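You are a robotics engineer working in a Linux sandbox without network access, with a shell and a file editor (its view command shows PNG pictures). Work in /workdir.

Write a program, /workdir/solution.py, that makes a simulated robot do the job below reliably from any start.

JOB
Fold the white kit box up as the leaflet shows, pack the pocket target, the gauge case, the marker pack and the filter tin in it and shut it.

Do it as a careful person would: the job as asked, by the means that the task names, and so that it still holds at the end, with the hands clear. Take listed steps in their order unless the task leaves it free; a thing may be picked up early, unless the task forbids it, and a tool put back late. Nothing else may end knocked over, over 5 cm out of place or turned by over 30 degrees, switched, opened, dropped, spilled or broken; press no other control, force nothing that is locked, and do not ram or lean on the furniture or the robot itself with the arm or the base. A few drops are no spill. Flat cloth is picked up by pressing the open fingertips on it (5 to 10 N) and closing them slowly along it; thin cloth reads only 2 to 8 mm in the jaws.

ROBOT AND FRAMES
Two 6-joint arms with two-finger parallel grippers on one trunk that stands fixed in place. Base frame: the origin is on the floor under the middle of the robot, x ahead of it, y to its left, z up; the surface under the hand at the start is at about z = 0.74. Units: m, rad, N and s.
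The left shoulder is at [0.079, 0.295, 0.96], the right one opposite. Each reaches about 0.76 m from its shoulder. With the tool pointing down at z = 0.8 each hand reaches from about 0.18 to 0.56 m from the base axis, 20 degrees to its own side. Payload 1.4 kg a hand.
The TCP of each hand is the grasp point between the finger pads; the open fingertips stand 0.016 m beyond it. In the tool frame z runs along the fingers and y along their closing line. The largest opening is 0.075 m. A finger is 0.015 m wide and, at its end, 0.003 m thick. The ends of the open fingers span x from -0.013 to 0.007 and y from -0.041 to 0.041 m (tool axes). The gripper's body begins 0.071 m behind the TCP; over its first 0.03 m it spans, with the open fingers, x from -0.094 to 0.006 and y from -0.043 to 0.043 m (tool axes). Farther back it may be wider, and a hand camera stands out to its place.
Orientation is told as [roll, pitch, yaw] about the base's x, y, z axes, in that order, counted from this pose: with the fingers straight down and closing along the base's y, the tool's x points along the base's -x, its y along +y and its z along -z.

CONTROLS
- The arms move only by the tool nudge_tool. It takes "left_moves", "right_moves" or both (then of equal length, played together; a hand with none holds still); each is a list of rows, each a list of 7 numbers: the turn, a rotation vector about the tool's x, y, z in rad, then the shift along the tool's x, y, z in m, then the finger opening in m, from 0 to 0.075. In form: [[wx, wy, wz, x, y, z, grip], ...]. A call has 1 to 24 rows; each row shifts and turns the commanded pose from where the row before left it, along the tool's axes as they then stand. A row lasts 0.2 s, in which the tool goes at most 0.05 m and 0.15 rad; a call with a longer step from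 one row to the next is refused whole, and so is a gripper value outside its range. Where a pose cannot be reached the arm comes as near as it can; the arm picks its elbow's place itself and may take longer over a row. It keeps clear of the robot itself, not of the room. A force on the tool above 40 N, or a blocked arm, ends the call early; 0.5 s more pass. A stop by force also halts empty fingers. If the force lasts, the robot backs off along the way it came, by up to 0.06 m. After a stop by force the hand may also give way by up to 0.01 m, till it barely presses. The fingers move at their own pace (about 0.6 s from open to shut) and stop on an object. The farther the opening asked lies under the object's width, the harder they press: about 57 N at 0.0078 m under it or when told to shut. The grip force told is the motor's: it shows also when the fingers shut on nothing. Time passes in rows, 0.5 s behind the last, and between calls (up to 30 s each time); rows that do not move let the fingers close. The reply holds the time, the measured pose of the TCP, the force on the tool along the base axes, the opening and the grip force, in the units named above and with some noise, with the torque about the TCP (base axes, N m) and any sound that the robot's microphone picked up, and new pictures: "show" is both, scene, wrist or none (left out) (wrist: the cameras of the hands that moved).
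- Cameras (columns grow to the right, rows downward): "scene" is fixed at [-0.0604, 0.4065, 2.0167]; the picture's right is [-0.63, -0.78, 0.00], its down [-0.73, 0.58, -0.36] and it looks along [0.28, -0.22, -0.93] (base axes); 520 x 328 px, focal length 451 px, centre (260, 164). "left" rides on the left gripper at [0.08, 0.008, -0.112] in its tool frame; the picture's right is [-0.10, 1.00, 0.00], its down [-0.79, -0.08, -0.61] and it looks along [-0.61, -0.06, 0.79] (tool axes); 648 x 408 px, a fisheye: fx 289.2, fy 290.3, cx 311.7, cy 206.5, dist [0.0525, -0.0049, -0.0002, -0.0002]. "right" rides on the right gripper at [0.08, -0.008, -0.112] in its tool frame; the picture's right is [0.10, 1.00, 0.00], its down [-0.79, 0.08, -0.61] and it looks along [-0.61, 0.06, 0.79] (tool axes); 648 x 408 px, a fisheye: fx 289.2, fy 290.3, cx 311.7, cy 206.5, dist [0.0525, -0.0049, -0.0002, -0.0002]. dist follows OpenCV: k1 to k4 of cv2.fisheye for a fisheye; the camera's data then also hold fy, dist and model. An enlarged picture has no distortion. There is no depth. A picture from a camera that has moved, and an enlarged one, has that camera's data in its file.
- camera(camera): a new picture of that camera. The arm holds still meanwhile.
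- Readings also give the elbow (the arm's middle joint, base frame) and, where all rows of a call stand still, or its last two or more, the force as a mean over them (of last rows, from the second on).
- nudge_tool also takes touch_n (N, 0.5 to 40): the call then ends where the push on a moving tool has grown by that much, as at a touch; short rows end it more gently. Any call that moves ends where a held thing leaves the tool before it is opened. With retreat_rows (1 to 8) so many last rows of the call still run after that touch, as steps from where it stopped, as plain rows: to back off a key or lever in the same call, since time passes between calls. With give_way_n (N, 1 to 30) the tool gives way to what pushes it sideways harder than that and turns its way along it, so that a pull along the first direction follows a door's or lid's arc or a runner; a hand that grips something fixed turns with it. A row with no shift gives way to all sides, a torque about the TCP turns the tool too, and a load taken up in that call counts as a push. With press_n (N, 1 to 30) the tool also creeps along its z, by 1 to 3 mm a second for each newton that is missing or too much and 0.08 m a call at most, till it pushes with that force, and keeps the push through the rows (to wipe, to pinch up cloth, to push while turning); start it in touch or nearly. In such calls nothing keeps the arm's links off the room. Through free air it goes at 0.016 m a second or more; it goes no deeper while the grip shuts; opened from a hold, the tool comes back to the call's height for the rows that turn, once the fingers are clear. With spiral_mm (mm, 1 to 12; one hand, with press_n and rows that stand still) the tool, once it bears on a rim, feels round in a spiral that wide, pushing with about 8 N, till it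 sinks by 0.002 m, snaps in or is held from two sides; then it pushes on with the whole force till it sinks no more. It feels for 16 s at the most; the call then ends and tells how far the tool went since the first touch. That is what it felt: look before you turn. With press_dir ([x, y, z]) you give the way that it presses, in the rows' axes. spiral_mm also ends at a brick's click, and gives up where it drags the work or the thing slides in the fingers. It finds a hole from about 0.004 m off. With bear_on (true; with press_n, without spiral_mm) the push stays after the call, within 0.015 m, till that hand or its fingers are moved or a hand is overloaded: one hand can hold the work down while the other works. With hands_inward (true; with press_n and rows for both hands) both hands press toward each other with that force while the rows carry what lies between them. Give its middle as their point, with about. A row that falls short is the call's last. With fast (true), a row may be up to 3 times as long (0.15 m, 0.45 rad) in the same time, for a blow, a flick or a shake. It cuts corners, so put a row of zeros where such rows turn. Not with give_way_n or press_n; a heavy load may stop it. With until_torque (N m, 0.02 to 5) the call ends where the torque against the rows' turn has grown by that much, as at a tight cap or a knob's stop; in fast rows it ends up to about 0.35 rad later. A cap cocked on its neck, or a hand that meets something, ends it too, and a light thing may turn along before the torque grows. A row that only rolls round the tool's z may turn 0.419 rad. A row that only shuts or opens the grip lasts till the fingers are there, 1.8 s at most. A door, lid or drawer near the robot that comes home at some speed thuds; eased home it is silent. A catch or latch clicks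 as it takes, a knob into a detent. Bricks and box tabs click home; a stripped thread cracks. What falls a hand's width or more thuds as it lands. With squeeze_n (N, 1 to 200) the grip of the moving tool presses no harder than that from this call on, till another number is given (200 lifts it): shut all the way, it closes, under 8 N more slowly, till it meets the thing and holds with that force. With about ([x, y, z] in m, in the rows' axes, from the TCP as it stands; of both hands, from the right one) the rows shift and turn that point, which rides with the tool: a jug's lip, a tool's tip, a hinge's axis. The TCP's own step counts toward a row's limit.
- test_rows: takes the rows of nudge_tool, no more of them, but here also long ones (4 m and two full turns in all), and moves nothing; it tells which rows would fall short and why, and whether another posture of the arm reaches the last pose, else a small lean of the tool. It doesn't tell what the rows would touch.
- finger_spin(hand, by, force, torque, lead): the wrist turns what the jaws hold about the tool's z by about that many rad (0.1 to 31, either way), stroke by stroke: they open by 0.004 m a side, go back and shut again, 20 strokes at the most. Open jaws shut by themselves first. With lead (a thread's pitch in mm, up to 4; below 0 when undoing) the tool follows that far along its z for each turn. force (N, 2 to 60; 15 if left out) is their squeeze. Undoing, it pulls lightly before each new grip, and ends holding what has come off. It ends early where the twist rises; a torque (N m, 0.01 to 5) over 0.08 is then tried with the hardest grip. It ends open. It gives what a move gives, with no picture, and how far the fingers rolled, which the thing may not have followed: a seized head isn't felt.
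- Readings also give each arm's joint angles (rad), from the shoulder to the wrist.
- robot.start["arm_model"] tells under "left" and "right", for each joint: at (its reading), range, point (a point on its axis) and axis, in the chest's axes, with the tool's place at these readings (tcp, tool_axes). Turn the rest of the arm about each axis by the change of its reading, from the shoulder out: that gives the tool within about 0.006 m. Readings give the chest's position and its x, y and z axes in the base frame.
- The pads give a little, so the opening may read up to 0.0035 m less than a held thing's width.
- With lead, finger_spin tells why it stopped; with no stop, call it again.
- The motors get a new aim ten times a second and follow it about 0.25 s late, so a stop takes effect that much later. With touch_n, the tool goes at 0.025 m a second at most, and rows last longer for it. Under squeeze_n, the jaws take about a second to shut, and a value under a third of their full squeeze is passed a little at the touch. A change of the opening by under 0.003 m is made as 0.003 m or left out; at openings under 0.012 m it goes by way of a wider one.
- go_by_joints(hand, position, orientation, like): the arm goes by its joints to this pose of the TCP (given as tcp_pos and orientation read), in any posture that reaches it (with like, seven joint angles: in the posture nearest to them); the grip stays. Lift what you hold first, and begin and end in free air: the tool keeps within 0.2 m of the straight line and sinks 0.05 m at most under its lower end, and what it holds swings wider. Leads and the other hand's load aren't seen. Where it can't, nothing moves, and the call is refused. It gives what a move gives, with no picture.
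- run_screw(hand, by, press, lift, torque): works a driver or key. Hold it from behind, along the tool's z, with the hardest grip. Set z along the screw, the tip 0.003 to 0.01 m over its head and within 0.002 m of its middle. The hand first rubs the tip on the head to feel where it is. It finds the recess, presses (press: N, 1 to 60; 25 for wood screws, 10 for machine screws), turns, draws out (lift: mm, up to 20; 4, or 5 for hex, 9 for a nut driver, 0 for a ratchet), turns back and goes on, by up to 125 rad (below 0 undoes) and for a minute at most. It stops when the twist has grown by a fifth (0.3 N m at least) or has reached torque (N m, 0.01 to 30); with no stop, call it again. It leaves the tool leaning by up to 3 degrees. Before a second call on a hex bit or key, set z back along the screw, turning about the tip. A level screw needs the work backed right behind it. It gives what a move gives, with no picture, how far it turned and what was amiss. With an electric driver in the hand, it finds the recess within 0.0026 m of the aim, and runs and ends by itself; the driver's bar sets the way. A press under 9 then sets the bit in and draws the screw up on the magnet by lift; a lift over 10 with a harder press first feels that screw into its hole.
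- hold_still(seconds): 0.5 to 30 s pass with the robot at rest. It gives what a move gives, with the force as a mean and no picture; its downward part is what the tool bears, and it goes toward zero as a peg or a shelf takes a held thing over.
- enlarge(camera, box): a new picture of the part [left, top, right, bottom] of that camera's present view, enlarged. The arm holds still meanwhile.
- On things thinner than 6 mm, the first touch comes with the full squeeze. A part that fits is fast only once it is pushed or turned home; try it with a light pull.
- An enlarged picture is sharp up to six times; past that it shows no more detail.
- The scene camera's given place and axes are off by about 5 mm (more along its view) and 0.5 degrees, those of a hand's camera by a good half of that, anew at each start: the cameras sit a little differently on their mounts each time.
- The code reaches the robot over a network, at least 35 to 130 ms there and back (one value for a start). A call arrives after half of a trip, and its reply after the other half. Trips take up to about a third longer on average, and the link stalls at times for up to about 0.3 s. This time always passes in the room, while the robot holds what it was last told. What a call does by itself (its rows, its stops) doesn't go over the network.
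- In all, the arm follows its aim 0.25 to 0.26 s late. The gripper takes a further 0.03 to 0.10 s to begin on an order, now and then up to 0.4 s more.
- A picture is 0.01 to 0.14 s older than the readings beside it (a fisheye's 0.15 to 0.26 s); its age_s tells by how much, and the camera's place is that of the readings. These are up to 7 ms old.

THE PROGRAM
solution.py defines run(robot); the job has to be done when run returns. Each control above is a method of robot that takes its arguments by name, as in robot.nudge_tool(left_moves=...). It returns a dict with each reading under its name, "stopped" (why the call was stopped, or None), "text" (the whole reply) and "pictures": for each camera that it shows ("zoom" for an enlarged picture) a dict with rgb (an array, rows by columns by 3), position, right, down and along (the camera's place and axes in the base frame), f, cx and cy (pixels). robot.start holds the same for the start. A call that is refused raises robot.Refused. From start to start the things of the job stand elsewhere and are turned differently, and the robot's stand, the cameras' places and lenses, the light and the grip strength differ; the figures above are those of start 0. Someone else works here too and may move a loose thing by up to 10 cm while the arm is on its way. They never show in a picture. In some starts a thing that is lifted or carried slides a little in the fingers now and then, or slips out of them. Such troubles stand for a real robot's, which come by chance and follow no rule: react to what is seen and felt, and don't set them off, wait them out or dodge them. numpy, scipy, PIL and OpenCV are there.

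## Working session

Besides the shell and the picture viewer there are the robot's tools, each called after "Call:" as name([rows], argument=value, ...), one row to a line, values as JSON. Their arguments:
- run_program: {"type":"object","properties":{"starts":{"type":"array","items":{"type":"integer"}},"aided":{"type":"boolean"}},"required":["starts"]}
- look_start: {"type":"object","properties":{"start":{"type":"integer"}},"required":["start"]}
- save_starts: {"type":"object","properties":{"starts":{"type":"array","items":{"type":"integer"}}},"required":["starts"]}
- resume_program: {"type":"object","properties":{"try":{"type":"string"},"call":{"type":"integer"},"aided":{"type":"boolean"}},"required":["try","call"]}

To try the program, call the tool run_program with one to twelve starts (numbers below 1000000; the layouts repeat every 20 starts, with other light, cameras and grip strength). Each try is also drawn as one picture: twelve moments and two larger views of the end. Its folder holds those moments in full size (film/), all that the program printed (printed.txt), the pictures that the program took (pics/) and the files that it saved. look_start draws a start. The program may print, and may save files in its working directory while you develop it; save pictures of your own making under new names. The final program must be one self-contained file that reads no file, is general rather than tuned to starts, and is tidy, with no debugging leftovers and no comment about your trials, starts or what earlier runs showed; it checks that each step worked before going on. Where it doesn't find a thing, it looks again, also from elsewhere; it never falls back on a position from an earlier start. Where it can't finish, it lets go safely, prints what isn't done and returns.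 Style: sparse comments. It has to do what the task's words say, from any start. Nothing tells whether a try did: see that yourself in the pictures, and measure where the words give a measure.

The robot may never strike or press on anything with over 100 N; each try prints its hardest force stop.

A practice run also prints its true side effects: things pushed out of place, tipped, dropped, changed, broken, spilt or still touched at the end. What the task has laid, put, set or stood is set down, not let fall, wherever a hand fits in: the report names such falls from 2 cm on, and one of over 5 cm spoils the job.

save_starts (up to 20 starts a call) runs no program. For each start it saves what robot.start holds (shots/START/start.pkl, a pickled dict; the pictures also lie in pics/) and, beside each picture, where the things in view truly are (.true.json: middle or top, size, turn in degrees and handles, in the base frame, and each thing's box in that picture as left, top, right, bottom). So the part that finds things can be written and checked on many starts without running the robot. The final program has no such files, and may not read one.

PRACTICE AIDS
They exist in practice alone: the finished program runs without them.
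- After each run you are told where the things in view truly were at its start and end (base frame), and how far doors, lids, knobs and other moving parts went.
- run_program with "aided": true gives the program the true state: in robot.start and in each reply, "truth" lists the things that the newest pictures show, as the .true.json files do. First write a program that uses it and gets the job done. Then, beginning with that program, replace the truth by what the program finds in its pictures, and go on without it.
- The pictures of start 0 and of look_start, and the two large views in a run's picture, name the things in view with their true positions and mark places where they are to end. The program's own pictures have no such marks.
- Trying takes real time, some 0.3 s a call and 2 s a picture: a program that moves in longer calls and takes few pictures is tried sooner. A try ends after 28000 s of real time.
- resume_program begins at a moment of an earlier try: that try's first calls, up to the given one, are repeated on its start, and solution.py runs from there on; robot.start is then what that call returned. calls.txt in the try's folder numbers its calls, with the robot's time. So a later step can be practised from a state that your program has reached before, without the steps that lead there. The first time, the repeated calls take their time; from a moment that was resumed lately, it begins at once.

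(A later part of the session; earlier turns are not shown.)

```bash
cd /workdir/dev; grep -h -i -E "leant|forearm|other arm|thud|crack|elbow (met|hit)" ../runs/120*/say.txt | cut -c1-300 | head -20; echo ---; cat ../runs/120*/printed.txt | cut -c1-200 | head -30; cd ../src; cat b_see.py
```

```text
---
# ---------------------------------------------------------------- seeing

CELL = 0.005
CHECKER = 6.8
WOBBLE = (0.001, 0.003)  # how far a calibrated hand camera may be off, in m and rad
RANGES = {'side': range(0, 125, 3), 'fear': range(-60, 140, 4), 'bear': range(-60, 140, 4), 'wing': range(0, 125, 3),
          'flap': range(0, 125, 4), 'front': range(0, 91, 6), 'roll': range(0, 181, 9),
          'back': range(0, 91, 5), 'lid': range(0, 100, 5)}
GROUND = np.stack(np.meshgrid(np.arange(0.1, 0.85, CELL), np.arange(-0.55, 0.8, CELL), [TABLE], indexing='ij'), -1)[:, :, 0]


def camera_pose(picture):
    axes = np.array([picture['right'], picture['down'], picture['along']]).T
    return np.array(picture['position'], float), Rotation.from_matrix(axes).as_matrix()


def lattice(n):
    return np.mgrid[-n:n + 1, -n:n + 1, 0:1][..., 0].transpose(1, 2, 0)


def widen(mask, n):
    return cv2.dilate(mask.astype('u1'), np.ones((n, n))) > 0


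def narrow(mask, n):
    return ~widen(~mask, n)


class View:
    """A picture and its camera's pose, sorted into mat, card and the dark hand."""

    def __init__(self, picture, eye, axes):
        self.lens, self.eye, self.axes = {k: v for k, v in picture.items() if k != 'rgb'}, eye, axes
        self.rgb = cv2.GaussianBlur(picture['rgb'].astype('f4'), (0, 0), 0.8) + 2
        red, green, blue = self.rgb.transpose(2, 0, 1)
        self.red, self.white = red, np.percentile(red, 95)
        tint, cool = np.log(green / red), np.log(blue / green)
        teal = (tint > 0.18) & (np.abs(cool + 0.06) < 0.3) & (green > 0.25 * self.white)
        # Colours count from the mat's, which takes the camera's cast out.
        self.tint = tint - (np.median(tint[teal]) if teal.any() else 0.33)
        self.cool = cool - (np.median(cool[teal]) if teal.any() else -0.06)
        self.mat = (np.abs(self.tint) < 0.17) & (np.abs(self.cool) < 0.15) & (green > 0.2 * self.white)
        self.dark = widen(narrow((green < 0.36 * self.white) & ~self.mat, 11), 15)

    def colour(self, name):
        """From -1 to 1, how much each pixel looks like a good's colour, or like the target's black."""
        tint, cool = self.tint, self.cool
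        if name == 'pocket target':
            neutral = (np.abs(tint + 0.36) < 0.25) & (np.abs(cool + 0.05) < 0.3)
            mean = cv2.GaussianBlur(self.red, (0, 0), 8)
            return np.clip(5 * (1 - self.red / mean), -1, 1) * widen(narrow(neutral, 3), 5) * (mean > 0.2 * self.white)
        mask = {'gauge case': cool > 0.35, 'marker pack': (cool < -0.7) & (tint < -0.3),
                'filter tin': (cool < -0.28) & (tint > 0)}[name]
        filled = np.zeros(mask.shape, 'f4')
        for contour in cv2.findContours(narrow(mask, 2).astype('u1'), cv2.RETR_EXTERNAL, cv2.CHAIN_APPROX_SIMPLE)[0]:
            cv2.fillConvexPoly(filled, cv2.convexHull(contour), 1)
        return 2 * np.maximum(filled, mask & widen(filled, 5)) - 1

    def pixels(self, points):
        x, y, z = np.moveaxis((points - self.eye) @ self.axes, -1, 0)
        lens = self.lens
        if lens.get('model') != 'fisheye':
            z = np.maximum(z, 1e-3)
            return np.stack([lens['cx'] - 0.5 + lens['f'] * x / z, lens['cy'] - 0.5 + lens['f'] * y / z], -1)
        r = np.hypot(x, y) + 1e-12
        t = np.minimum(np.arctan2(r, z), 1.7)
        scale = t * np.polyval([*lens['dist'][::-1], 1], t * t) / r
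        return np.stack([lens['cx'] + lens['f'] * x * scale, lens['cy'] + lens['fy'] * y * scale], -1)

    def within(self, uv):
        height, width = self.red.shape
        return (uv > 3).all(-1) & (uv < [width - 4, height - 4]).all(-1)

    @staticmethod
    def sample(image, uv):
        if image.dtype == bool:
            return map_coordinates(image.view('u1'), [uv[..., 1], uv[..., 0]], order=0) > 0
        return map_coordinates(image, [uv[..., 1], uv[..., 0]], order=1, mode='nearest')

    def shows(self, mask, points):
        uv = self.pixels(points)
        return self.sample(mask, uv) & self.within(uv)

    def edges(self, box, panels, span):
        """For each edge point of these panels that should show: the point, its panel, its pixel's shift per
        shift of the point, and how strongly an edge shows at each half pixel across it (1 is clear)."""
        k = np.flatnonzero(np.isin(NAMES, panels)[OWNER])
        points, tangents, outward, normals = (part[k] for part in box.rim())
        sight = (self.eye - points) / np.linalg.norm(self.eye - points, axis=1)[:, None]
        facing = (sight * normals).sum(1)
        # A raised edge shows by its brown cut face, any other only where there is no more card behind it.
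        brown = CUT[k] & ((sight * outward).sum(1) > 0.35) & (points[:, 2] > TABLE + 0.006)
        points = points + normals * (HALF * np.sign(facing) * ~brown)[:, None] + outward * (MM * ~CUT[k])[:, None]
        uv = self.pixels(points)
        shown = self.within(uv) & ~self.sample(self.dark, uv) & ~box.cuts(self.eye, points, OWNER[k], 0.99)
        shown &= brown | (np.where(CUT[k], np.abs(facing), -facing) > 0.15) & ~box.cuts(self.eye, points + outward * 3 * MM, OWNER[k])
        points, tangents, outward, uv, brown = (part[shown] for part in (points, tangents, outward, uv, brown))
        slope = np.stack([self.pixels(points + d * 1e-5) - uv for d in np.eye(3)], -1) / 1e-5
        across = np.einsum('nij,nj->ni', slope, tangents)[:, ::-1] * [1, -1]
        across /= np.linalg.norm(across, axis=1)[:, None] + 1e-12
        across *= np.where((np.einsum('nij,nj->ni', slope, outward) * across).sum(1) < 0, -1, 1)[:, None]
        s = np.arange(-span - 3, span + 3.01, 0.5) - 0.37 * ~brown[:, None]
        line = uv[:, None] + s[..., None] * across[:, None]
        red, cool = self.sample(self.red, line), self.sample(self.cool, line)
        drop = (red[:, 4:-8] - red[:, 8:-4]) / (0.1 * self.white)
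        faint = np.minimum(1, 0.25 / np.linalg.norm(points - self.eye, axis=1))[:, None]
        ridge = (np.minimum(cool[:, :-12], cool[:, 12:]) - cool[:, 6:-6]) / (0.04 * faint)
        strength = np.where(brown[:, None], ridge, drop) * ~self.sample(self.dark, line[:, 6:-6])
        return points, OWNER[k][shown], np.einsum('ni,nij->nj', across, slope), strength


def peaks(strength, span):
    """Where along each row the edge lies, in pixels, and whether it is clear."""
    s = np.linspace(-span, span, strength.shape[1])
    i, j = np.arange(len(strength)), np.argmax(strength * np.exp(-0.5 * (s / span) ** 2), 1).clip(1, len(s) - 2)
    a, b, c = strength[i, j - 1], strength[i, j], strength[i, j + 1]
    return s[j] + 0.25 * np.clip((a - c) / np.minimum(a - 2 * b + c, -1e-6), -1, 1), (b > 1) & (a > 0) & (c > 0)


class Fit:
    """The card's pose, the named creases and the cameras' poses, drawn onto the edges in the views."""

    def __init__(self, views, box, spans, shift, creases, wobble, panels=NAMES):
        spread = np.r_[shift, shift, shift / 0.1, np.radians(list(creases.values())), np.tile(np.repeat(wobble, 3), len(views))]
        prior, x, first = np.diag(spread ** -2.0), np.zeros(len(spread)), 3 + len(creases)
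        for span in spans:
            J, offset, clear = self.misses(views, box, creases, span, panels)
            dx, scale = np.zeros(len(x)), max(span / 5, 0.6)
            for _ in range(5):
                w = clear / (1 + ((offset - J @ dx) / scale) ** 2) ** (1 if span > 5 else 2) / scale ** 2 / 3
                A = J.T @ (J * w[:, None]) + prior
                dx = np.linalg.solve(A, J.T @ (w * offset) - prior @ x)
            x += dx
            box = Box(box.pose + [*dx[:2], np.degrees(dx[2])],
                      {**box.angles, **{n: box[n] + np.degrees(d) for n, d in zip(creases, dx[3:])}})
            for view, d in zip(views, dx[first:].reshape(-1, 6)):
                view.eye, view.axes = view.eye + d[:3], matrix(d[3:]) @ view.axes
        self.box, self.covariance = box, np.linalg.inv(A)
        self.hit = clear & (np.abs(offset - J @ dx) < 1.2)
        self.share = self.hit.sum() / max(len(self.hit), 120)

    @staticmethod
    def misses(views, box, creases, span, panels):
        parts = []
        for i, view in enumerate(views):
            points, owner, g, strength = view.edges(box, panels, span)
            J = np.zeros((len(points), 3 + len(creases) + 6 * len(views)))
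            J[:, :2], J[:, 2] = g[:, :2], np.cross(points - box.at(0, 0), g)[:, 2]
            for j, name in enumerate(creases, 3):
                c = box.crease(name, (0, 0))
                J[:, j] = np.cross(points - c.point, g) @ c.axis * MOVED_BY[name][owner]
            j = 3 + len(creases) + 6 * i
            J[:, j:j + 6] = -np.c_[g, np.cross(points - view.eye, g)]
            parts.append((J, *peaks(strength, span)))
        return [np.concatenate(part) for part in zip(*parts)]


def locate(views, box, loose, reach, swing):
    """The box shifted and turned to where its firm panels best match the white patch on the mat."""
    mats = [view.shows(view.mat, GROUND).astype('f4') for view in views]
    near, best = np.linalg.norm(GROUND - box.at(0, 0), axis=-1) < reach, (-np.inf, None)
    for turn in range(-swing, swing + 1, 3):
        turned, score = box.moved(box.pose + [0, 0, turn]), 0
        swept = [turned] + [turned.bent(**dict.fromkeys(loose, deg)) for deg in (0, 50, 100) if loose]
        for view, mat in zip(views, mats):
            shape = turned.shadow(view.eye, firm(loose), CELL, 76)
            ring = widen(shape, 9) & ~np.any([other.shadow(view.eye, NAMES, CELL, 76) for other in swept], 0)
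            score = score + cv2.filter2D(mat, -1, ring.astype('f4') - shape, borderType=cv2.BORDER_CONSTANT)
        i = np.unravel_index(np.where(near, score, -np.inf).argmax(), score.shape)
        if score[i] > best[0]:
            best = score[i], box.moved([*GROUND[i][:2], turned.pose[2]])
    return best[1]


def support(views, box, panels, span):
    """How much the views speak for these panels lying as the box has them."""
    score = 0.0
    faces = np.concatenate([t + FACES[name] @ R[:, :2].T for name, (R, t) in box.frames.items() if name in panels])
    for view in views:
        offset, clear = peaks(view.edges(box, panels, span)[3], span)
        score += (clear * np.exp(-2 * (offset / span) ** 2) - 0.35).sum() - view.shows(view.mat, faces).sum()
    return score


def scan(views, box, creases, panels):
    """The box with these creases, one or two, at the angles that the views speak for most."""
    ranges = [RANGES[name.rstrip('LR')] for name in creases]
    boxes = (box.bent(**dict(zip(creases, angles))) for angles in product(*ranges))
    possible = (box for box in boxes if box['front'] < 70 or box['roll'] > 150)  # only its tabs hold the front wall up
    return max(possible, key=lambda box: support(views, box, panels, 3 * len(creases)), default=box)


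def measure(views, box, groups, reach, turn):
    """Fit the box to the views, knowing nothing of the creases in these groups."""
    views, groups = list(map(copy, views)), [group.split() for group in groups]
    loose = [name.replace('roll', 'top') for group in groups for name in group]
    box = Fit(views, locate(views, box, loose, reach, turn), (14, 8, 4), 0.01, {}, WOBBLE, firm(loose)).box
    creases = {name: 2 for name in NAMES[1:] if abs(box[name]) > 3}
    for group in groups:
        known = firm(loose)
        for name in group:
            creases[name.replace('roll', 'inner')] = 8
            loose.remove(name.replace('roll', 'top'))
        box = scan(views, box, group, [name for name in firm(loose) if name not in known])
    creases.pop('top', None)
    return Fit(views, box, (6, 4, 3, 2), 0.003, creases, WOBBLE)


def firm(loose):
    return [name for name in NAMES if not any(hangs_on(name, crease) for crease in loose)]


# name: (length, width and height, its place in the box); a lane stays free for a finger to hold the base down
GOODS = {'pocket target': ((58, 44, 16), (-42, 38)), 'gauge case': ((62, 42, 20), (40, 38)),
         'marker pack': ((44, 44, 18), (-47, -26)), 'filter tin': ((45, 45, 19), (48, -26))}


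class Good:
    """One of the goods, lying flat with the middle of its underside at `foot`."""

    def __init__(self, name, foot, yaw):
        self.name, self.foot, self.yaw, self.R = name, foot, yaw, about(UP, yaw)
        self.size = np.array(GOODS[name][0]) * MM
        ring = np.c_[cos(np.arange(0, 360, 5)), sin(np.arange(0, 360, 5)), np.zeros(72)]
        if name != 'filter tin':
            ring /= np.abs(ring).max(1)[:, None]
        self.outline = foot + (ring * self.size / 2) @ self.R.T

    def gap(self, points):
        distance = np.linalg.norm(points[:, None, :2] - self.outline[:, :2], axis=-1).min(1)
        return np.where(inside(self.outline[:, :2], points), -distance, distance).min()

    def stencil(self, eye, n):
        """How it should look from the eye on a 1 mm grid at the height of its top: 1 on its colour, -1 beside it."""
        top = self.foot + UP * self.size[2]
        if self.name == 'pocket target':
            xy = (lattice(n) @ self.R)[..., :2] / CHECKER
            black = (np.abs(xy) < (3.5, 2.5)).all(-1) & (np.round(xy).sum(-1) % 2 == 0)
            return (2 * black - 1) * (np.abs(xy) < (4, 3)).all(-1)
        seen = eye + (self.outline - eye) * (eye[2] - top[2]) / (eye[2] - self.foot[2])
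        cells = (np.r_[self.outline, seen] - top)[:, 1::-1] / MM + n
        shape = cv2.fillConvexPoly(np.zeros((2 * n + 1,) * 2, 'u1'), cv2.convexHull((cells * 16).astype('i4')), 1, shift=4) > 0
        return 2 * shape - widen(shape, 13).astype(int)


def find_good(view, name):
    """The good where its stencil best matches its colour, or None."""
    colour, n, best, plane = view.colour(name), 52, (0.5, None), GROUND + UP * 0.02
    if name == 'pocket target':
        mask = widen(colour > 0.8, 5) & widen(colour < -0.8, 5) & ~view.dark
        hidden = view.dark
    else:
        mask = colour > 0
        hidden = view.dark & ~widen(mask, 5)
    cover = cv2.blur((view.shows(mask, plane) & (np.linalg.norm(plane - view.eye, axis=-1) < 0.45)).astype('f4'), (9, 9))
    for _ in range(3):
        i = np.unravel_index(cover.argmax(), cover.shape)
        if cover[i] < 0.2 or best[1]:
            break
        cover[np.linalg.norm(GROUND - GROUND[i], axis=-1) < 0.05] = 0
        for floor in (0.003, 0.021):
            height = GOODS[name][0][2] * MM
            middle = view.eye + (plane[i] - view.eye) * (view.eye[2] - TABLE - floor - height) / (view.eye[2] - plane[i][2])
            grid = middle + lattice(70) * MM
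            image = view.sample(colour, view.pixels(grid)) * view.shows(~hidden, grid)
            for yaw in range(0, 1 if name == 'filter tin' else 180, 3):
                stencil = Good(name, middle - UP * height, yaw).stencil(view.eye, n)
                match = cv2.matchTemplate(image.astype('f4'), stencil.astype('f4'), cv2.TM_CCORR) / np.abs(stencil).sum()
                j = np.unravel_index(match.argmax(), match.shape)
                if match[j] - 2 * floor > best[0]:
                    best = match[j] - 2 * floor, Good(name, grid[j[0] + n, j[1] + n] - UP * height, yaw)
    return best


def find_face_down(view, box):
    """The pocket target with its plain side up: an oblong that is brighter than its surroundings all round."""
    grid = np.r_[view.eye[:2], TABLE + 0.018] + lattice(110) * 2 * MM
    uv, best = view.pixels(grid), (0.5, None)
    light = np.log(view.sample(view.rgb[..., 2], uv)).astype('f4')
    white = narrow(view.shows(~view.dark, grid), 21) & (np.abs(view.sample(view.tint, uv) + 0.36) < 0.25)
    weight = white * np.where(np.abs(box.local(grid)).max(-1) < 70, 4.5, 2)  # on card it stands out less
    for yaw in range(0, 180, 4):
        x, y, _ = np.moveaxis(2 * lattice(22) @ about(UP, yaw), -1, 0)
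        steps = []
        for (out, along), half in product(((x - 29, y / 22), (-x - 29, y / 22), (y - 22, x / 29), (-y - 22, x / 29)),
                                          (-0.45, 0.45)):
            inner, outer = ((np.abs(out - d) < 1.6) & (np.abs(along - half) < 0.42) for d in (-2.6, 2.6))
            steps.append(cv2.filter2D(light, -1, inner / inner.sum() - outer / outer.sum()))
        score = np.min(steps, 0) * weight
        i = np.unravel_index(score.argmax(), score.shape)
        if score[i] > best[0]:
            best = score[i], Good('pocket target', grid[i] - UP * 0.016, yaw)
    return best
```

```bash
cd /workdir/src; cat c_arm.py
```

```text
# ---------------------------------------------------------------- the arms

JOINTS = [0, 1, 3, 4, 5, 6]
TIP = np.array([0, 0, 0.0143])
OPEN = 0.075
STAND_FRONT = 0.184
STIFFNESS = np.array([80.0, 80, 80, 10, 10, 10])
LINK_MASS = np.array([1.4, 1.0, 0.45, 0.4, 0.65])
USUAL_LOAD = np.array([7.5, 4.5, 0.6, 0])
NO_PUSH = np.zeros(6)
# Spread of an arm's errors: joint zeros, sag, backlash, camera shift and turn, stand tilt and shift.
ERROR_SPREAD = np.r_[[0.05] * 6, 0.004, 0.006, 0.012, 0.02, 0.003, [0.003] * 3, [0.006] * 3,
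                     0.012, 0.012, 0.015, 0.015, 0.008]


def wrench(force, torque=(0, 0, 0)):
    return np.r_[force, torque]


def read_pose(reply, hand):
    R = Rotation.from_euler('xyz', reply[hand + '_orientation']).as_matrix() @ DOWN
    return np.array(reply[hand + '_tcp_pos'], float), R


class Chain:
    """An arm's nominal kinematics."""

    def __init__(self, start, hand):
        model = start['arm_model'][hand]
        C, origin = np.array(start['chest axes'], float).T, np.array(start['chest position'], float)
        self.zero = np.array(model['at'])[JOINTS]
        self.low, self.high = np.array(model['range'])[JOINTS].T
        self.points = np.array(model['point'])[JOINTS] @ C.T + origin
        self.axes = np.array([unit(a) for a in np.array(model['axis'])[JOINTS] @ C.T])
        self.p = C @ np.array(model['tcp']) + origin
        self.R = Rotation.from_matrix(C @ np.array(model['tool_axes']).T).as_matrix()
        self.generators = [(skew(a), skew(a) @ skew(a)) for a in self.axes]

    def forward(self, q):
        """The TCP's pose, and a point and the direction of each joint's axis."""
        R, t, points, axes = np.eye(3), np.zeros(3), [], []
        for point, axis, (K, KK), d in zip(self.points, self.axes, self.generators, q - self.zero):
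            points.append(R @ point + t)
            axes.append(R @ axis)
            Q = np.eye(3) + np.sin(d) * K + (1 - np.cos(d)) * KK
            t, R = t + R @ (point - Q @ point), R @ Q
        return R @ self.p + t, R @ self.R, np.array(points), np.array(axes)

    def inverse(self, p, R, q, beyond=0.0):
        for _ in range(40):
            at, axes_now, points, axes = self.forward(q)
            miss = np.r_[p - at, 0.2 * rotvec(R @ axes_now.T)]
            if miss @ miss < 1e-9:
                break
            J = np.vstack([np.cross(axes, at - points).T, 0.2 * axes.T])
            d = J.T @ np.linalg.solve(J @ J.T + 1e-4 * np.eye(6), miss)
            q = np.clip(q + d * min(1, 0.4 / np.abs(d).max()), self.low - beyond, self.high + beyond)
        return q, norm(miss)


class Arm:
    """One soft arm: its readings, its command, and a model of where its fingertips truly are."""

    def __init__(self, start, name):
        self.name, self.chain = name, Chain(start, name)
        self.base = self.chain.points[0]
        self.errors, self.droop = np.zeros(len(ERROR_SPREAD)), 0.0
        self.q, self.backlash = np.array(start[name + '_joint angles'])[JOINTS], 0.0
        self.read(start)
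        self.rebase()
        self.command, self.grip, self.adrift = read_pose(start, name), self.opening, False
        (p, R), (eye, axes) = self.command, camera_pose(start['pictures'][name])
        self.mount = R.T @ (eye - p), R.T @ axes

    def read(self, reply):
        if self.name + '_tcp_pos' in reply:
            guess = np.array(reply[self.name + '_joint angles'])[JOINTS]
            q = self.chain.inverse(*read_pose(reply, self.name), guess)[0]
            self.backlash = float(np.clip(self.backlash + (q[0] - self.q[0]) / 0.01, -1, 1))
            self.q, self.opening = q, reply[self.name + '_opening']
            self.squeeze = reply[self.name + '_grasp_force']

    def rebase(self):
        self.goal, self.asked, self.lead, self.push = self.q, self.q, np.zeros(6), NO_PUSH

    def load(self, q):
        """Gravity's torque on the second to fifth joint."""
        p, R, points, axes = self.chain.forward(q)
        centres = np.vstack([(points[1:5] + points[2:6]) / 2, p + R @ [-0.044, 0, -0.1]])
        moments = np.cumsum((centres * LINK_MASS[:, None])[::-1], 0)[::-1]
        moments -= np.cumsum(LINK_MASS[::-1])[::-1, None] * points[1:]
        return -9.81 * (axes[1:5, 0] * moments[:4, 1] - axes[1:5, 1] * moments[:4, 0])

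    def state(self, q=None):
        return (self.q, self.load(self.q), self.backlash) if q is None else (q, self.load(q), 0.0)

    def joint_errors(self, state, errors):
        _, load, backlash = state
        return errors[:6] + np.r_[errors[10] * backlash, errors[6:10] * (load - USUAL_LOAD), 0]

    def true_pose(self, state, errors):
        p, R = self.chain.forward(state[0] + self.joint_errors(state, errors))[:2]
        K = skew([errors[17], errors[18], 0])
        Q = np.eye(3) + K + K @ K / 2
        return self.base + Q @ (p - self.base) + errors[19:22], Q @ R

    def camera(self, state, errors):
        p, R = self.true_pose(state, errors)
        return p + R @ (self.mount[0] + errors[11:14]), R @ matrix(errors[14:17]) @ self.mount[1]

    def tip(self):
        """Where the middle of the fingertips is."""
        p, R = self.true_pose(self.state(), self.errors)
        return p + R @ TIP - UP * self.droop, R

    def aim(self):
        """Where it was last sent."""
        p, R = self.true_pose(self.state(self.goal), self.errors)
        return p + R @ TIP - UP * self.droop, R

    def solve(self, tip, R, q):
        """Joint readings near q at which the fingertips truly have this pose, and how far that falls short."""
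        Q = matrix([-self.errors[17], -self.errors[18], 0])
        p = self.base + Q @ (tip + UP * self.droop - R @ TIP - self.base - self.errors[19:22])
        offset = self.joint_errors(self.state(q), self.errors)
        true, miss = self.chain.inverse(p, Q @ R, q + offset, beyond=0.3)
        q = true - self.joint_errors(self.state(true - offset), self.errors)
        over = np.maximum(0, np.maximum(self.chain.low + 0.03 - q, q - self.chain.high + 0.03)).sum()
        return q, miss + 0.2 * (over + max(0, 0.42 - q[2]))

    def posture(self, tip, R):
        bearing = np.radians(self.bearing(tip))
        roll = np.radians(wrap(np.degrees(np.arctan2(-R[1, 0] - R[0, 1], R[1, 1] - R[0, 0]) - bearing)))
        roll = np.clip(roll if self.name == 'left' else -roll, -2, 2)
        return self.solve(tip, R, np.array([bearing * self.chain.axes[0, 2], 0.6, 1.7, 0.7, 1.57, roll]))

    def bearing(self, p):
        return np.degrees(np.arctan2(p[1] - self.base[1], p[0] - self.base[0]))

    def reaches(self, pose):
        """Whether the arm gets there, and its command stays clear of the robot's stand."""
        q, miss = self.posture(*pose[:2])
        p, R = self.chain.forward(q + self.give(q, np.r_[pose[3], NO_PUSH] if len(pose) > 3 else NO_PUSH))[:2]
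        body, camera = p + R @ TIP - R[:, 2] * 0.1, p + R @ self.mount[0]
        return (miss < 0.0005 and (body[0] - 0.043 * abs(R[0, 1]) > STAND_FRONT or body[2] > 0.95)
                and (camera[0] > STAND_FRONT + 0.01 or camera[2] > 0.878))

    def outward(self, p):
        return unit((p - self.base) * [1, 1, 0])

    def facing(self, p, lean=0.0, spin=0.0, sway=0.0):
        """Tool axes at p, leaning back toward this arm's own stand."""
        return (about(UP, self.bearing(p)) @ about([0, 1, 0], -lean) @ about([1, 0, 0], sway)
                @ about(UP, spin) @ DOWN)

    def upright(self, p, lean=0.0, spin=0.0):
        """The steepest such tool that reaches p with room to spare."""
        spare = p + 0.03 * (self.outward(p) + UP)
        for lean in np.arange(lean, 56, 5.0):
            if self.reaches((spare, self.facing(p, lean, spin))):
                return self.facing(p, lean, spin)
        raise Fault(f'the {self.name} hand cannot reach {np.round(p, 3)}')

    def plan(self, waypoints, step=0.02, turn=0.1, grip=None, rest=0):
        """Rows (joints, grip, push) along straight lines through waypoints (tip, axes[, grip[, push]])."""
        (p0, R0), g0, F0 = self.aim(), self.grip if grip is None else grip, self.push
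        q, rows = self.goal, []
        for p, R, *more in waypoints:
            g, F = more[0] if more else g0, np.r_[more[1], NO_PUSH][:6] if len(more) > 1 else NO_PUSH
            w = rotvec(R @ R0.T)
            n = int(max(norm(p - p0) / step, norm(w) / turn, norm((F - F0)[:3]) / 5) - 1e-6) + 1
            for f in np.arange(1, n + 1) / n:
                q, miss = self.solve(p0 + f * (p - p0), matrix(f * w) @ R0, q)
                if miss > 0.002:
                    raise Fault(f'the {self.name} hand cannot reach {np.round(p, 3)}')
                rows.append((q, g0 + f * (g - g0), F0 + f * (F - F0)))
            p0, R0, g0, F0 = p, R, g, F
        return rows + rows[-1:] * rest

    def friction(self, q):
        """How far each joint trails its command."""
        load = np.abs(self.load(q))
        return np.array([0.0039, 0.0031 + 0.00138 * load[0], 0.0031 + 0.00125 * load[1], 0.0105, 0.009, 0.0075])

    def give(self, q, push):
        """How far the joints yield to a push of the fingertips."""
        p, R, points, axes = self.chain.forward(q)
        give = (np.cross(axes, p + R @ TIP - points) @ push[:3] + axes @ push[3:6]) / STIFFNESS
        return give * min(1, 0.1 / max(norm(give @ np.cross(axes, p - points)), 1e-9))

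    def orders(self, rows):
        """What to ask of the joints so that they keep to the rows despite their friction and give."""
        orders, before, lead = [], self.goal, self.lead
        for q, grip, push in rows:
            lead, before = np.clip(lead + (q - before) / 0.0007, -1, 1), q
            asked = np.clip(q + lead * self.friction(q) + self.give(q, push),
                            self.chain.low + 0.005, self.chain.high - 0.005)
            orders.append((asked, q, lead, push, grip))
        return orders

    def moves(self, orders):
        """The rows of nudge_tool for these orders, and the commanded pose that they end in."""
        (p0, R0), moves = self.command, []
        for asked, *_, grip in orders:
            p, R = self.chain.forward(asked)[:2]
            w, d = rotvec(R0.T @ R), R0.T @ (p - p0)
            k = min(1, 0.148 / max(norm(w), 1e-9), 0.049 / max(norm(d), 1e-9))
            p0, R0 = p0 + R0 @ d * k, R0 @ matrix(w * k)
            moves.append([float(v) for v in (*w * k, *d * k, np.clip(grip, 0, OPEN))])
        return moves, (p0, R0)


def calibrate(arm, shots, pose, fixed):
    """Fit an arm's errors, and unless fixed the blank's pose, to camera poses seen on the flat blank."""
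    def misses(x):
        at = pose if fixed else x[-3:]
        R, origin = about(UP, at[2]), np.r_[at[:2], TABLE]
        out = [x[:-3], (x[-3:] - pose) * fixed]
        for state, eye, axes, weight in shots:
            p, Q = arm.camera(state, x[:-3] * ERROR_SPREAD)
            out.append(weight @ np.r_[R.T @ (p - origin) - eye, rotvec(R.T @ Q @ axes.T)])
        return np.concatenate(out)

    scale = np.r_[np.ones(len(ERROR_SPREAD)), 0.02, 0.02, 3]
    x = least_squares(misses, np.r_[arm.errors / ERROR_SPREAD, pose], x_scale=scale,
                      loss='soft_l1', f_scale=2, max_nfev=15).x
    arm.errors = x[:-3] * ERROR_SPREAD
    return x[-3:]


class Motion:
    """Moves the fingertips along planned lines."""

    def __init__(self, robot):
        self.robot, self.reply, self.heard = robot, robot.start, ''
        self.left, self.right = self.arms = Arm(robot.start, 'left'), Arm(robot.start, 'right')

    def call(self, control, **arguments):
        try:
            self.reply = getattr(self.robot, control)(**arguments)
        except self.robot.Refused as refusal:
            raise Fault(str(refusal))
        self.heard += str(self.reply.get('heard') or '')
        for arm in self.arms:
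            arm.read(self.reply)
        return self.reply

    def play(self, plans, loose=False, show=None, **options):
        """Run planned rows; with loose, go on where the fingers lose their hold."""
        n, i = max(map(len, plans.values())), 0
        orders = {arm: arm.orders(rows + rows[-1:] * (n - len(rows))) for arm, rows in plans.items()}
        while i < n:
            for arm in self.arms:
                if arm not in orders and arm.adrift and arm.push.any():  # a stop drops the other hand's push
                    orders[arm] = [(arm.asked, arm.goal, arm.lead, arm.push, arm.grip)] * n
            sent = {arm: arm.moves(orders[arm][i:i + 24]) for arm in orders}
            pictures = {'show': show} if show and i + 24 >= n else {}
            reply = self.call('nudge_tool', **{arm.name + '_moves': sent[arm][0] for arm in sent},
                              **options, **pictures)
            trouble = reply['stopped'] or next((t for t in reply['text'].split('\n') if 'out of reach' in t), None)
            for arm in sent:
                arm.command = sent[arm][1]
                arm.asked, arm.goal, arm.lead, arm.push, arm.grip = orders[arm][i:i + 24][-1]
            for arm in self.arms:
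                if reply['stopped'] or trouble and arm in plans:
                    arm.command, arm.adrift = read_pose(reply, arm.name), True
                if trouble and arm in plans:
                    arm.rebase()
            if not trouble:
                i += 24
            elif loose and 'left the tool' in trouble:
                row = re.search(r'row (\d+)', trouble)
                i += max(1, int(row[1]) - 1) if row else 24
            else:
                raise Fault(trouble)

    def line(self, arm, waypoints, step=0.02, turn=0.1, grip=None, rest=0, **options):
        self.play({arm: arm.plan(waypoints, step, turn, grip, rest)}, **options)

    def swing(self, arm, tip, R, grip=None, rest=0, **options):
        """Go by the joints through free air. Rows only add up, so work starts from an absolute command."""
        if arm.adrift or 'show' not in options:
            p, Q = arm.command
            self.call('go_by_joints', hand=arm.name, position=p.tolist(),
                      orientation=Rotation.from_matrix(Q @ DOWN).as_euler('xyz').tolist())
            arm.adrift = False
        q0, (q1, miss) = arm.goal, arm.posture(tip, R)
        if miss > 0.002:
            raise Fault(f'the {arm.name} hand cannot reach {np.round(tip, 3)}')
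        path = [arm.chain.forward(q0 + f * (q1 - q0)) for f in np.linspace(0, 1, 9)]
        n = 1 + int(8 * max(max(norm(a[0] - b[0]) / 0.04, norm(rotvec(a[1] @ b[1].T)) / 0.135)
                            for a, b in zip(path, path[1:])))
        rows = [(q0 + f * (q1 - q0), arm.grip if grip is None else grip, NO_PUSH) for f in np.arange(1, n + 1) / n]
        self.play({arm: rows + rows[-1:] * rest}, **options)

    def set_grip(self, arm, grip, rest=2, **options):
        self.line(arm, [(*arm.aim(), grip, arm.push)], grip=grip, rest=rest, **options)

    def rise(self, arm, height=0.11):
        """Ease off and draw back along the fingers."""
        p, R = arm.tip()[0], arm.aim()[1]
        if arm.push.any():
            self.line(arm, [(p, R, arm.grip, UP * min(0, arm.push[2]) / 2)], loose=True)
        top = p + UP * 0.012 - R[:, 2] / max(0.5, -R[2, 2]) * max(0, TABLE + height - p[2])
        ways = [(top - d * arm.outward(p), R) for d in (0, 0.03, -0.03, 0.06, 0.1)]
        self.line(arm, [(p + UP * 0.012, R), next(filter(arm.reaches, ways), ways[0])], step=0.03, loose=True)

    def press(self, arm, p, R, force):
        """Stand the shut fingertips on a point and keep pressing."""
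        self.swing(arm, p + UP * 0.09, R, grip=0)
        p = p + UP * 0.006 * norm(R[:2, 2])
        self.line(arm, [(p + UP * 0.004, R), (p, R, 0, -UP * 3), (p, R, 0, -UP * force)], step=0.015)

    def wait(self, seconds):
        self.call('hold_still', seconds=seconds)
```

```bash
cd /workdir/src; cat d_fold.py
```

```text
# ---------------------------------------------------------------- single folds

class Folder(Motion):
    """The left hand's ways of bending a crease. Card springs back by nearly half, so they overbend."""

    def __init__(self, robot):
        super().__init__(robot)
        self.box, self.room, self.setbacks = Box([0.4, 0.2, 180]), None, 0

    def room_at(self, points):
        """How far the mat is free round these points; below zero, how far they lie over something."""
        return map_coordinates(self.room, (points[:, :2] - GROUND[0, 0, :2]).T / CELL, order=1, mode='nearest')

    def fits(self, pose):
        """Whether the hand reaches a pose with its body and wrist motor clear of the wall and the leaning leaflet."""
        p, R = pose[:2]
        body = p + np.array(list(product((-0.094, 0.006), (-0.043, 0.043), [-0.085]))) @ R.T
        wrist = p + R @ [-0.044, 0, -0.18]
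        points = np.vstack([body, wrist + tool(R[:, 2], self.left.outward(wrist))[:, 0] * 0.08])
        room = np.array([self.room_at(points - np.outer(points[:, 2] - TABLE, (0.57, slant, 0))) for slant in (0, 0.2)])
        return room[:, :4].min() > 0.01 and room[:, 4].min() > 0.055 and self.left.reaches(pose)

    def lever_poses(self, box, name, edge, side):
        c, first = box.crease(name, edge), max(0.0, box[name])
        inset = min(0.02, 0.068 - c.width)
        pivot = c.point - c.out * inset + UP * HALF
        depth = (c.edge(first) - pivot) @ c.way(90 - np.degrees(2 * HALF / (c.width + inset)))

        def pose(deg, gap=0.0, down=0.0, inward=0.0, above=0.0):
            span = c.edge(deg) - pivot
            tilt = np.degrees(np.arctan2(span @ UP, span @ c.out) - np.arcsin(depth / norm(span)))
            width = np.sqrt(span @ span - depth ** 2)
            middle = pivot + c.way(tilt) * (width + max(0, gap)) / 2 + UP * above
            force = -UP * down - c.out * inward
            torque = (np.cross(pivot - middle, force) * min(1, 0.8 + (deg - first) / 15)
                      + c.axis * 0.3 * min(1, (deg - first) / 19))
            return middle, tool(-c.way(tilt + 90), side), np.clip(width + gap, 0, OPEN), wrench(force, torque)

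        return pose, first, most(lambda deg: self.left.reaches(pose(deg + 6)), 18, 48)

    def lever(self, name, edge, side):
        """Stand one fingertip inside a crease, clamp the other on the flat panel's edge and tip the hand over."""
        arm, (pose, first, last) = self.left, self.lever_poses(self.box, name, edge, side)
        down = max(19, np.interp(norm((pose(first)[0] - arm.base)[:2]), (0.25, 0.35), (21, 25)) - 3 * self.setbacks)
        arm.droop = 0.0
        self.swing(arm, *pose(first, above=0.07)[:2], grip=pose(first, 0.006)[2])
        self.line(arm, [pose(first, 0.006, above=0.004)], rest=1, squeeze_n=19)
        self.line(arm, [pose(first, 0.006, 2)] * 2 + [pose(first, 0.006, 12, 1), pose(first, 0.006, down, 6)], rest=1)
        arm.droop = np.clip(arm.tip()[0][2] - TABLE - 0.0015, 0, 0.005)  # the table was met sooner than expected
        p, R, _, push = pose(first, 0, down, 6)
        self.line(arm, [(p, R, 0, push)], grip=0, rest=4)
        self.line(arm, [pose(deg, -1, down, 6) for deg in np.linspace(first, last, 7)[1:]], turn=0.14, loose=True)
        (p, R), grip = arm.tip(), arm.opening + 0.01
        self.line(arm, [(p, R, arm.grip, arm.push * 0.55)], loose=True)
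        p = p + R[:, 1] * np.sign(R[2, 1]) * 0.005
        self.line(arm, [(p, R, grip, -UP * 8), (p, R, grip, -UP * 2)], grip=grip, squeeze_n=200, loose=True)
        self.line(arm, [(p - R[:, 2] * 0.02 + UP * 0.01, R), (p + UP * 0.07, tool(-UP, side))], step=0.03)

    def take(self, name, edge, side, depth=0.014):
        """Close the fingers over a half-raised panel, rising with it; gives the pinch's distance from the crease."""
        arm, c, first = self.left, self.box.crease(name, edge), min(80, self.box[name])

        def pose(deg, hand, gap, down=3.0, out=0.0, above=0.0):
            start = min(depth, ((c.edge(first) - c.point) @ UP - 0.0035 * cos(hand)) / sin(hand))
            bite = start + (depth - start) * min(1, (deg - first) / 30)
            width = (bite * sin(hand - deg) + 0.003) / cos(hand - deg)
            grip = np.clip(width + gap, 0.012, OPEN) * (width + gap > 0.007)  # narrow openings are not kept to
            p = c.edge(deg) - c.way(hand) * (bite - above) + c.out * out - c.way(hand - 90) * min(OPEN, width + max(0, gap)) / 2
            torque = c.axis * 0.3 * min(1, (deg - first) / max(20, first))
            return p, tool(-c.way(hand), side), grip, wrench(-UP * down, torque)

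        held = 90 - most(lambda lean: all(self.fits(pose(first, 88 - lean, 0.02, 5, 0.008, above)) for above in (0, 0.05)),
                         0, np.clip(55 - first, 0, 25))
        p, R, grip, _ = pose(first, held, 0.02, 0, 0.008, 0.05)
        self.swing(arm, p, R, grip=grip)
        self.line(arm, [pose(first, held, 0.02, 0, 0.008, 0.002)], rest=1, squeeze_n=200)
        self.line(arm, [pose(first, held, 0.01, 2, 0.003), pose(first, held, 0.004), pose(first, held, 0),
                        pose(first, held, -0.003), pose(first + 3, held, -0.006)], rest=2, loose=True)
        self.line(arm, [pose(deg, held, -0.007) for deg in np.linspace(first + 3, held, 9)[1:]]
                  + [pose(deg, deg, -0.004) for deg in np.linspace(held, 90, 4)[1:]], rest=2, loose=True)
        if arm.squeeze < 35:
            self.set_grip(arm, 0, rest=3, loose=True)
        if not 0.001 < arm.opening < 0.005:
            self.let_go(arm)
            return None
        off = arm.tip()[0] - c.point
        self.box = self.box.moved(self.box.pose + c.out * (off @ c.out))
        return max(off @ UP, c.width - 0.017)

    def let_go(self, arm, grip=0.05):
        p, R = arm.aim()
        self.line(arm, [(p, R, grip)], grip=grip, rest=1, loose=True)
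        self.line(arm, [(p + UP * 0.05, R)])

    def carry(self, path, torque=np.zeros(3)):
        """Take the pinched card through poses (x, y, yaw, lift)."""
        arm, box = self.left, self.box
        p, R = arm.aim()
        p, R, torque = (p - box.at(0, 0)) @ box.R, box.R.T @ R, torque @ box.R
        a, waypoints = np.r_[box.pose, 0.0], []
        for b in np.array(path):
            b[2] = a[2] + wrap(b[2] - a[2])
            for f in np.linspace(0, 1, int(abs(b[2] - a[2]) / 4) + 2)[1:]:
                x, y, yaw, lift = a + f * (b - a)
                Q = about(UP, yaw)
                waypoints.append((np.r_[x, y, TABLE + lift] + Q @ p, Q @ R, 0, wrench(UP * 0, Q @ torque)))
            a = b
        self.line(arm, waypoints, turn=0.11, rest=2)
        p, *more = waypoints[-1]
        self.line(arm, [(p + (p - arm.tip()[0]) * [1, 1, 0], *more)], rest=1)
        self.line(arm, [(arm.tip()[0] * [1, 1, 0] + p * UP, *more)])
        self.box = box.moved(a[:3])

    def overfold(self, name, edge, side, r, last):
        """Turn the pinched panel over by the wrist."""
        arm, c = self.left, self.box.crease(name, edge)

        def pose(deg, torque=0.3):
            return c.point + c.way(deg) * r, tool(-c.way(deg), side), 0, wrench(-UP * 3, c.axis * torque)

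        last = most(lambda deg: arm.reaches(pose(deg + 6)), 90, last)
        self.line(arm, [pose(deg) for deg in np.linspace(90, last, 7)[1:]], step=0.006, rest=3)
        self.line(arm, [pose(deg, 0.3 * (deg - 80) / (last - 80)) for deg in np.linspace(last, 90, 5)[1:]], turn=0.13)
        self.let_go(arm)

    def flatten(self, name, edge, side, r, weight, seconds=0, last=152):
        """Turn the pinched panel over, then roll onto the outer fingertip and press it down."""
        arm, c = self.left, self.box.crease(name, edge)

        def pose(deg, hand, newtons=0.0, torque=0.0, gap=-0.01):
            width = (c.width - r) * sin(deg - hand) + 0.003 * cos(deg - hand)
            finger = -c.way(hand + 90) * width / 2
            force = newtons * (c.way(deg + 90) - c.way(deg) * np.interp(deg, (115, 135, 150), (0.75, 0.6, 0.4)))
            return (c.point + r * c.way(deg) - HALF * c.way(deg + 90) - finger, tool(-c.way(hand), side),
                    max(0, width + gap), wrench(force, c.axis * torque + np.cross(finger, force)))

        turn = most(lambda deg: arm.reaches(pose(deg + 5, deg + 5)), 100, 138)
        self.line(arm, [pose(90 + f * (turn - 90), 90 + f * (turn - 90), 8 * f, 0.3 * (1 - f))
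                        for f in np.linspace(0, 1, 7)[1:]], step=0.007, turn=0.14, rest=1)
        for part in np.split(np.linspace(0, 1, 9)[1:], 2):
            self.line(arm, [pose(turn + (last - turn) * min(1, f * 1.4), turn + (100 - turn) * f ** 1.5,
                                 9 + (weight - 9) * f * f, 0, -0.003 + 0.012 * f) for f in part],
                      step=0.005, rest=2, loose=True)
        if seconds:
            self.wait(seconds)
        self.line(arm, [pose(last - 10, 95, 8, 0, 0.01), pose(120, 95, 3, 0, 0.02), pose(95, 95, 0, 0, 0.03)],
                  step=0.008, loose=True)
        p, R = arm.aim()
        self.line(arm, [(p + UP * 0.04, R)])

    def crush(self, name, edge, side, last):
        """Set the shut fingertips on a standing panel's edge, draw it over and press it down."""
        arm, c, first, R = self.left, self.box.crease(name, edge), self.box[name], tool(-UP, side)

        def pose(deg, down, above=0.0, share=1.0):
            p = (c.point + c.width * c.way(deg) + UP * (HALF * abs(cos(deg)) + above)
                 + c.out * MM * np.clip((deg - 90) / 60, 0, 1))
            torque = min(0.3, 0.005 * (deg - first)) * share
            inward = np.clip((torque + down * c.width * cos(deg)) / (c.width * sin(deg)), 0, 0.6 * down)
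            return p, R, 0, -UP * down - c.out * inward

        self.swing(arm, *pose(first, 0, 0.04)[:2], grip=0)
        self.line(arm, [pose(first, 0, 0.004)], rest=1)
        self.line(arm, [pose(first, 2), pose(first + 3, 5)], rest=1)
        self.line(arm, [pose(deg, np.interp(deg, (90, 120, 140), (6, 8, 12)))
                        for deg in np.linspace(first + 3, 140, 9)[1:]], step=0.005, rest=2)
        for down in (20, 26, 30, 30, 30):
            deg = 180 - np.degrees(np.arcsin(np.clip(((arm.tip()[0] - c.point) @ UP - 0.0013) / c.width, 0, 1)))
            if deg > last:
                break
            self.line(arm, [pose(deg + 1, down)], step=0.005, rest=10)
        self.line(arm, [pose(deg, 12), pose(140, 7, 0, 0.7), pose(120, 5, 0, 0.4), pose(100, 3, 0, 0.1),
                        pose(92, 0, 0, 0)], step=0.006)
        self.line(arm, [(arm.aim()[0] + UP * 0.04, R)])

    def swing_ear(self, name, last, seconds, depth=0.014):
        """Take an ear by its faces and swing it about its upright crease."""
        arm, box = self.left, self.box
        side, end = 1 if name[-1] == 'R' else -1, -1 if name[0] == 'f' else 1
        corner, first, wall = box.at(side * 91.5, end * 83.2, 1.5), box[name], box['side' + name[-1]]

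        def turned(leaning, deg):
            return about(box.way(0, -side), leaning - 90) @ about(UP, side * end * deg)

        def pose(deg, leaning, grip=0.0, torque=0.0, above=0.001):
            Q, R = turned(leaning, deg), turned(stand, max(deg, least)) @ tool(-UP, box.way(0, -side * end))
            top = corner + Q @ (box.way(0, end) * 0.039 + UP * 0.0456)
            p = top + (R[:, 2] - Q @ UP / cos(leaning - stand)) * depth / 2 - R[:, 2] * above
            return p, R, grip, wrench(UP * 0, UP * side * end * torque)

        for least, stand in [(a, b) for a in (-90, -15, 0, 15, 30) for b in np.linspace(min(wall, 90), 90, 4)]:
            if arm.reaches(pose(first, wall, above=0.06)) and arm.reaches(pose(first, wall)):
                break
        grip = 0.045 if first < 60 else 0.025
        self.swing(arm, *pose(first, wall, above=0.06)[:2], grip=grip)
        self.line(arm, [pose(first, wall, grip, above=0)], rest=1)
        held = max(first, least) + 5
        self.line(arm, [pose(first, wall, 0.025, above=0), pose(held + 10, wall, 0.02, above=0),
                        pose(held + 3, (wall + stand) / 2, 0.008, above=0), pose(held, stand)],
                  step=0.008, rest=2, loose=True)
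        self.line(arm, [pose(deg, stand, 0, 0.08 * np.sign(last - held)) for deg in np.linspace(held, last, 16)[1:]],
                  turn=0.14, rest=3)
        self.wait(seconds)
        self.line(arm, [pose(deg, stand) for deg in np.linspace(last, 88, 6)[1:]], turn=0.14)
        self.let_go(arm, 0.03)

    def raise_front(self, X, r):
        """Pull the front wall up by the pinched inner wall."""
        box = self.box

        def pose(front, total, inward, down, torque):
            p, R = box.bent(front=front, top=(total - front) / 2, inner=(total - front) / 2).on('inner', X, -139 - r / MM)
            return p, tool(R[:, 1], box.way(1, 0)), 0, wrench(box.way(0, inward, -down), box.way(-torque, 0))

        for stage in ((0, 100, 5, 2, 0.35), (15, 115, 7, 2, 0.35), (35, 132, 7, 2, 0.3), (60, 145, 6, 2, 0.1)):
            self.line(self.left, [pose(*stage)], step=0.006)
        self.line(self.left, [pose(88, 146, 6, 2, 0)], step=0.006, rest=8)
        self.line(self.left, [pose(70, 125, 3, 1, 0), pose(50, 95, 0, 0, 0)], step=0.008)
        self.let_go(self.left)

    def roll_in(self, X=55):
        """Push the inner wall over and down with one fingertip, then clamp the double wall."""
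        arm, box = self.left, self.box
        front, roll = box['front'], box['roll']

        def pose(front, total, tilt, grip, inward, down, gap=0.0):
            top = np.interp(total, (50, 130, 180), (0, 15, 90))
            p, _ = box.bent(front=front, top=top, inner=total - top).on('inner', X, -179.5, -3.5 - gap)
            finger, force = box.way(0, cos(tilt), sin(tilt)) * grip / 2, box.way(0, inward, -down)
            return (p - finger, tool(box.way(0, sin(tilt), -cos(tilt)), box.way(1, 0)), grip,
                    wrench(force, np.cross(finger, force)))

        def behind(front, tilt, grip, inward):
            p, _ = box.bent(front=front).on('front', X, -124, -2.5)
            R = tool(box.way(0, sin(tilt), -cos(tilt)), box.way(1, 0))
            return p + box.way(0, cos(tilt), sin(tilt)) * grip / 2, R, grip, box.way(0, inward)

        if front > 70:
            self.swing(arm, box.at(X, -83.2, 100), tool(-UP, box.way(1, 0)), grip=0.05)
        elif roll > 85:  # the inner wall would come down on the ears, so the other finger raises the front wall first
            p, R, grip, _ = behind(front - 15, 30, 0.064, 0)
            self.swing(arm, p - R[:, 2] * 0.06, R, grip=grip)
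            self.line(arm, [(p, R), behind(70, 25, grip, 3), behind(90, 22, grip, 6), behind(90, 22, 0.044, 6)],
                      step=0.008, rest=2, loose=True)
            front, roll = 90, min(roll, 115)
        else:
            p, R, grip, _ = pose(front, roll, 20, 0.05, 0, 0, 10)
            self.swing(arm, p + UP * 0.04, R, grip=grip)
            self.line(arm, [(p, R)], rest=1)
        stages = ((front + 8, roll + 8, 20, 0.05, 2, 1), (70, roll + 12, 20, 0.05, 3, 3), (86, roll + 22, 20, 0.05, 3, 6),
                  (88, 90, 15, 0.048, 2, 9), (88, 110, 10, 0.046, 0, 11), (88, 130, 5, 0.045, -3, 11),
                  (88, 145, 0, 0.04, -5, 9))
        for f, total, *rest in stages[7 if box['front'] > 70 else 4 if roll > 85 else 0:]:
            front, roll = max(front, f), max(roll, total)
            self.line(arm, [pose(front, min(roll, 145), *rest)], step=0.006, rest=1, loose=True)
            if box.local(arm.tip()[0])[1] < box.local(arm.aim()[0])[1] - 20:
                raise Fault('the finger has slipped off the inner wall')
        for grip, Z, down in ((0.03, 26, 8), (0.022, 25, 6), (0.014, 24, 6), (0, 23, 6)):
            self.line(arm, [(box.at(X, -83.2, Z), tool(-UP, box.way(1, 0)), grip, -UP * down)],
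                      step=0.003, rest=3, loose=True)

    def seat_tabs(self, X=58):
        """With the fingers round the double wall, lean the hand on its top till the tabs click."""
        arm, box = self.left, self.box

        def pose(lean, down, grip, Z=17):
            return (box.at(X, -83.2, Z), tool(box.way(sin(lean), 0, -cos(lean)), box.way(1, 0)), grip,
                    wrench(-UP * down, np.cross(box.way(-0.13, 0), -UP * down)))

        self.line(arm, [pose(0, 0, 0.01), pose(21, 0, 0.01)], step=0.004, grip=0.01, rest=2, loose=True)
        again = ((8, 0.006), (8, 0.0095), (27, 0.0095), (32, 0.0095), (32, 0.013))
        for down, grip in ((15, 0.01), (25, 0.01), (30, 0.01), (30, 0.0135)) + again * 3:
            self.line(arm, [pose(22, down, grip)], step=0.004, grip=grip, rest=2, loose=True)
            if self.heard.count('click') > 1:
                break
        self.line(arm, [pose(22, 30, 0.014)] * 3 + [pose(22, 0, 0.014), pose(10, 0, 0.03), pose(0, 0, 0.04),
                                                    pose(0, 0, 0.04, 80)], grip=0.014, loose=True)

    def lift_lid(self, last=96):
        """Pinch the lid's flap and swing lid and back wall up about the back crease."""
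        arm, box = self.left, self.box

        def pose(back, flap, grip=0.0, torque=0.0, pull=0.0, above=0.0):
            p, R = box.bent(back=back, lid=0, flap=flap).on('flap', 0, 321.7 + above)
            force = box.way(0, -sin(back), cos(back)) * torque / 0.21 + box.way(0, cos(back), sin(back)) * pull
            return p, about(R[:, 2], 32) @ tool(-R[:, 1], box.way(-1, 0)), grip, force

        first, flap = box['back'], np.clip(box['flap'], 45, 80)
        self.swing(arm, *pose(first, flap, above=55)[:2], grip=0.035)
        self.line(arm, [pose(first, flap, 0.035), pose(first, flap + 5, 0.012)], rest=1)
        self.line(arm, [pose(first, flap + 5)], grip=0, rest=3)
        self.line(arm, [pose(deg, 80 - 55 * deg / last, 0, 0.2, 4) for deg in np.linspace(first, last, 13)], rest=1)
        self.wait(8)
        self.line(arm, [pose(deg, 80 - 55 * deg / last) for deg in np.linspace(last, last * 0.55, 4)[1:]], rest=1)
        p, R = arm.aim()
        self.line(arm, [(p, R, 0.05)], grip=0.05, rest=1)
        self.line(arm, [(p - R[:, 2] * 0.04, R)])
        self.box = box.bent(back=45, flap=50)
```

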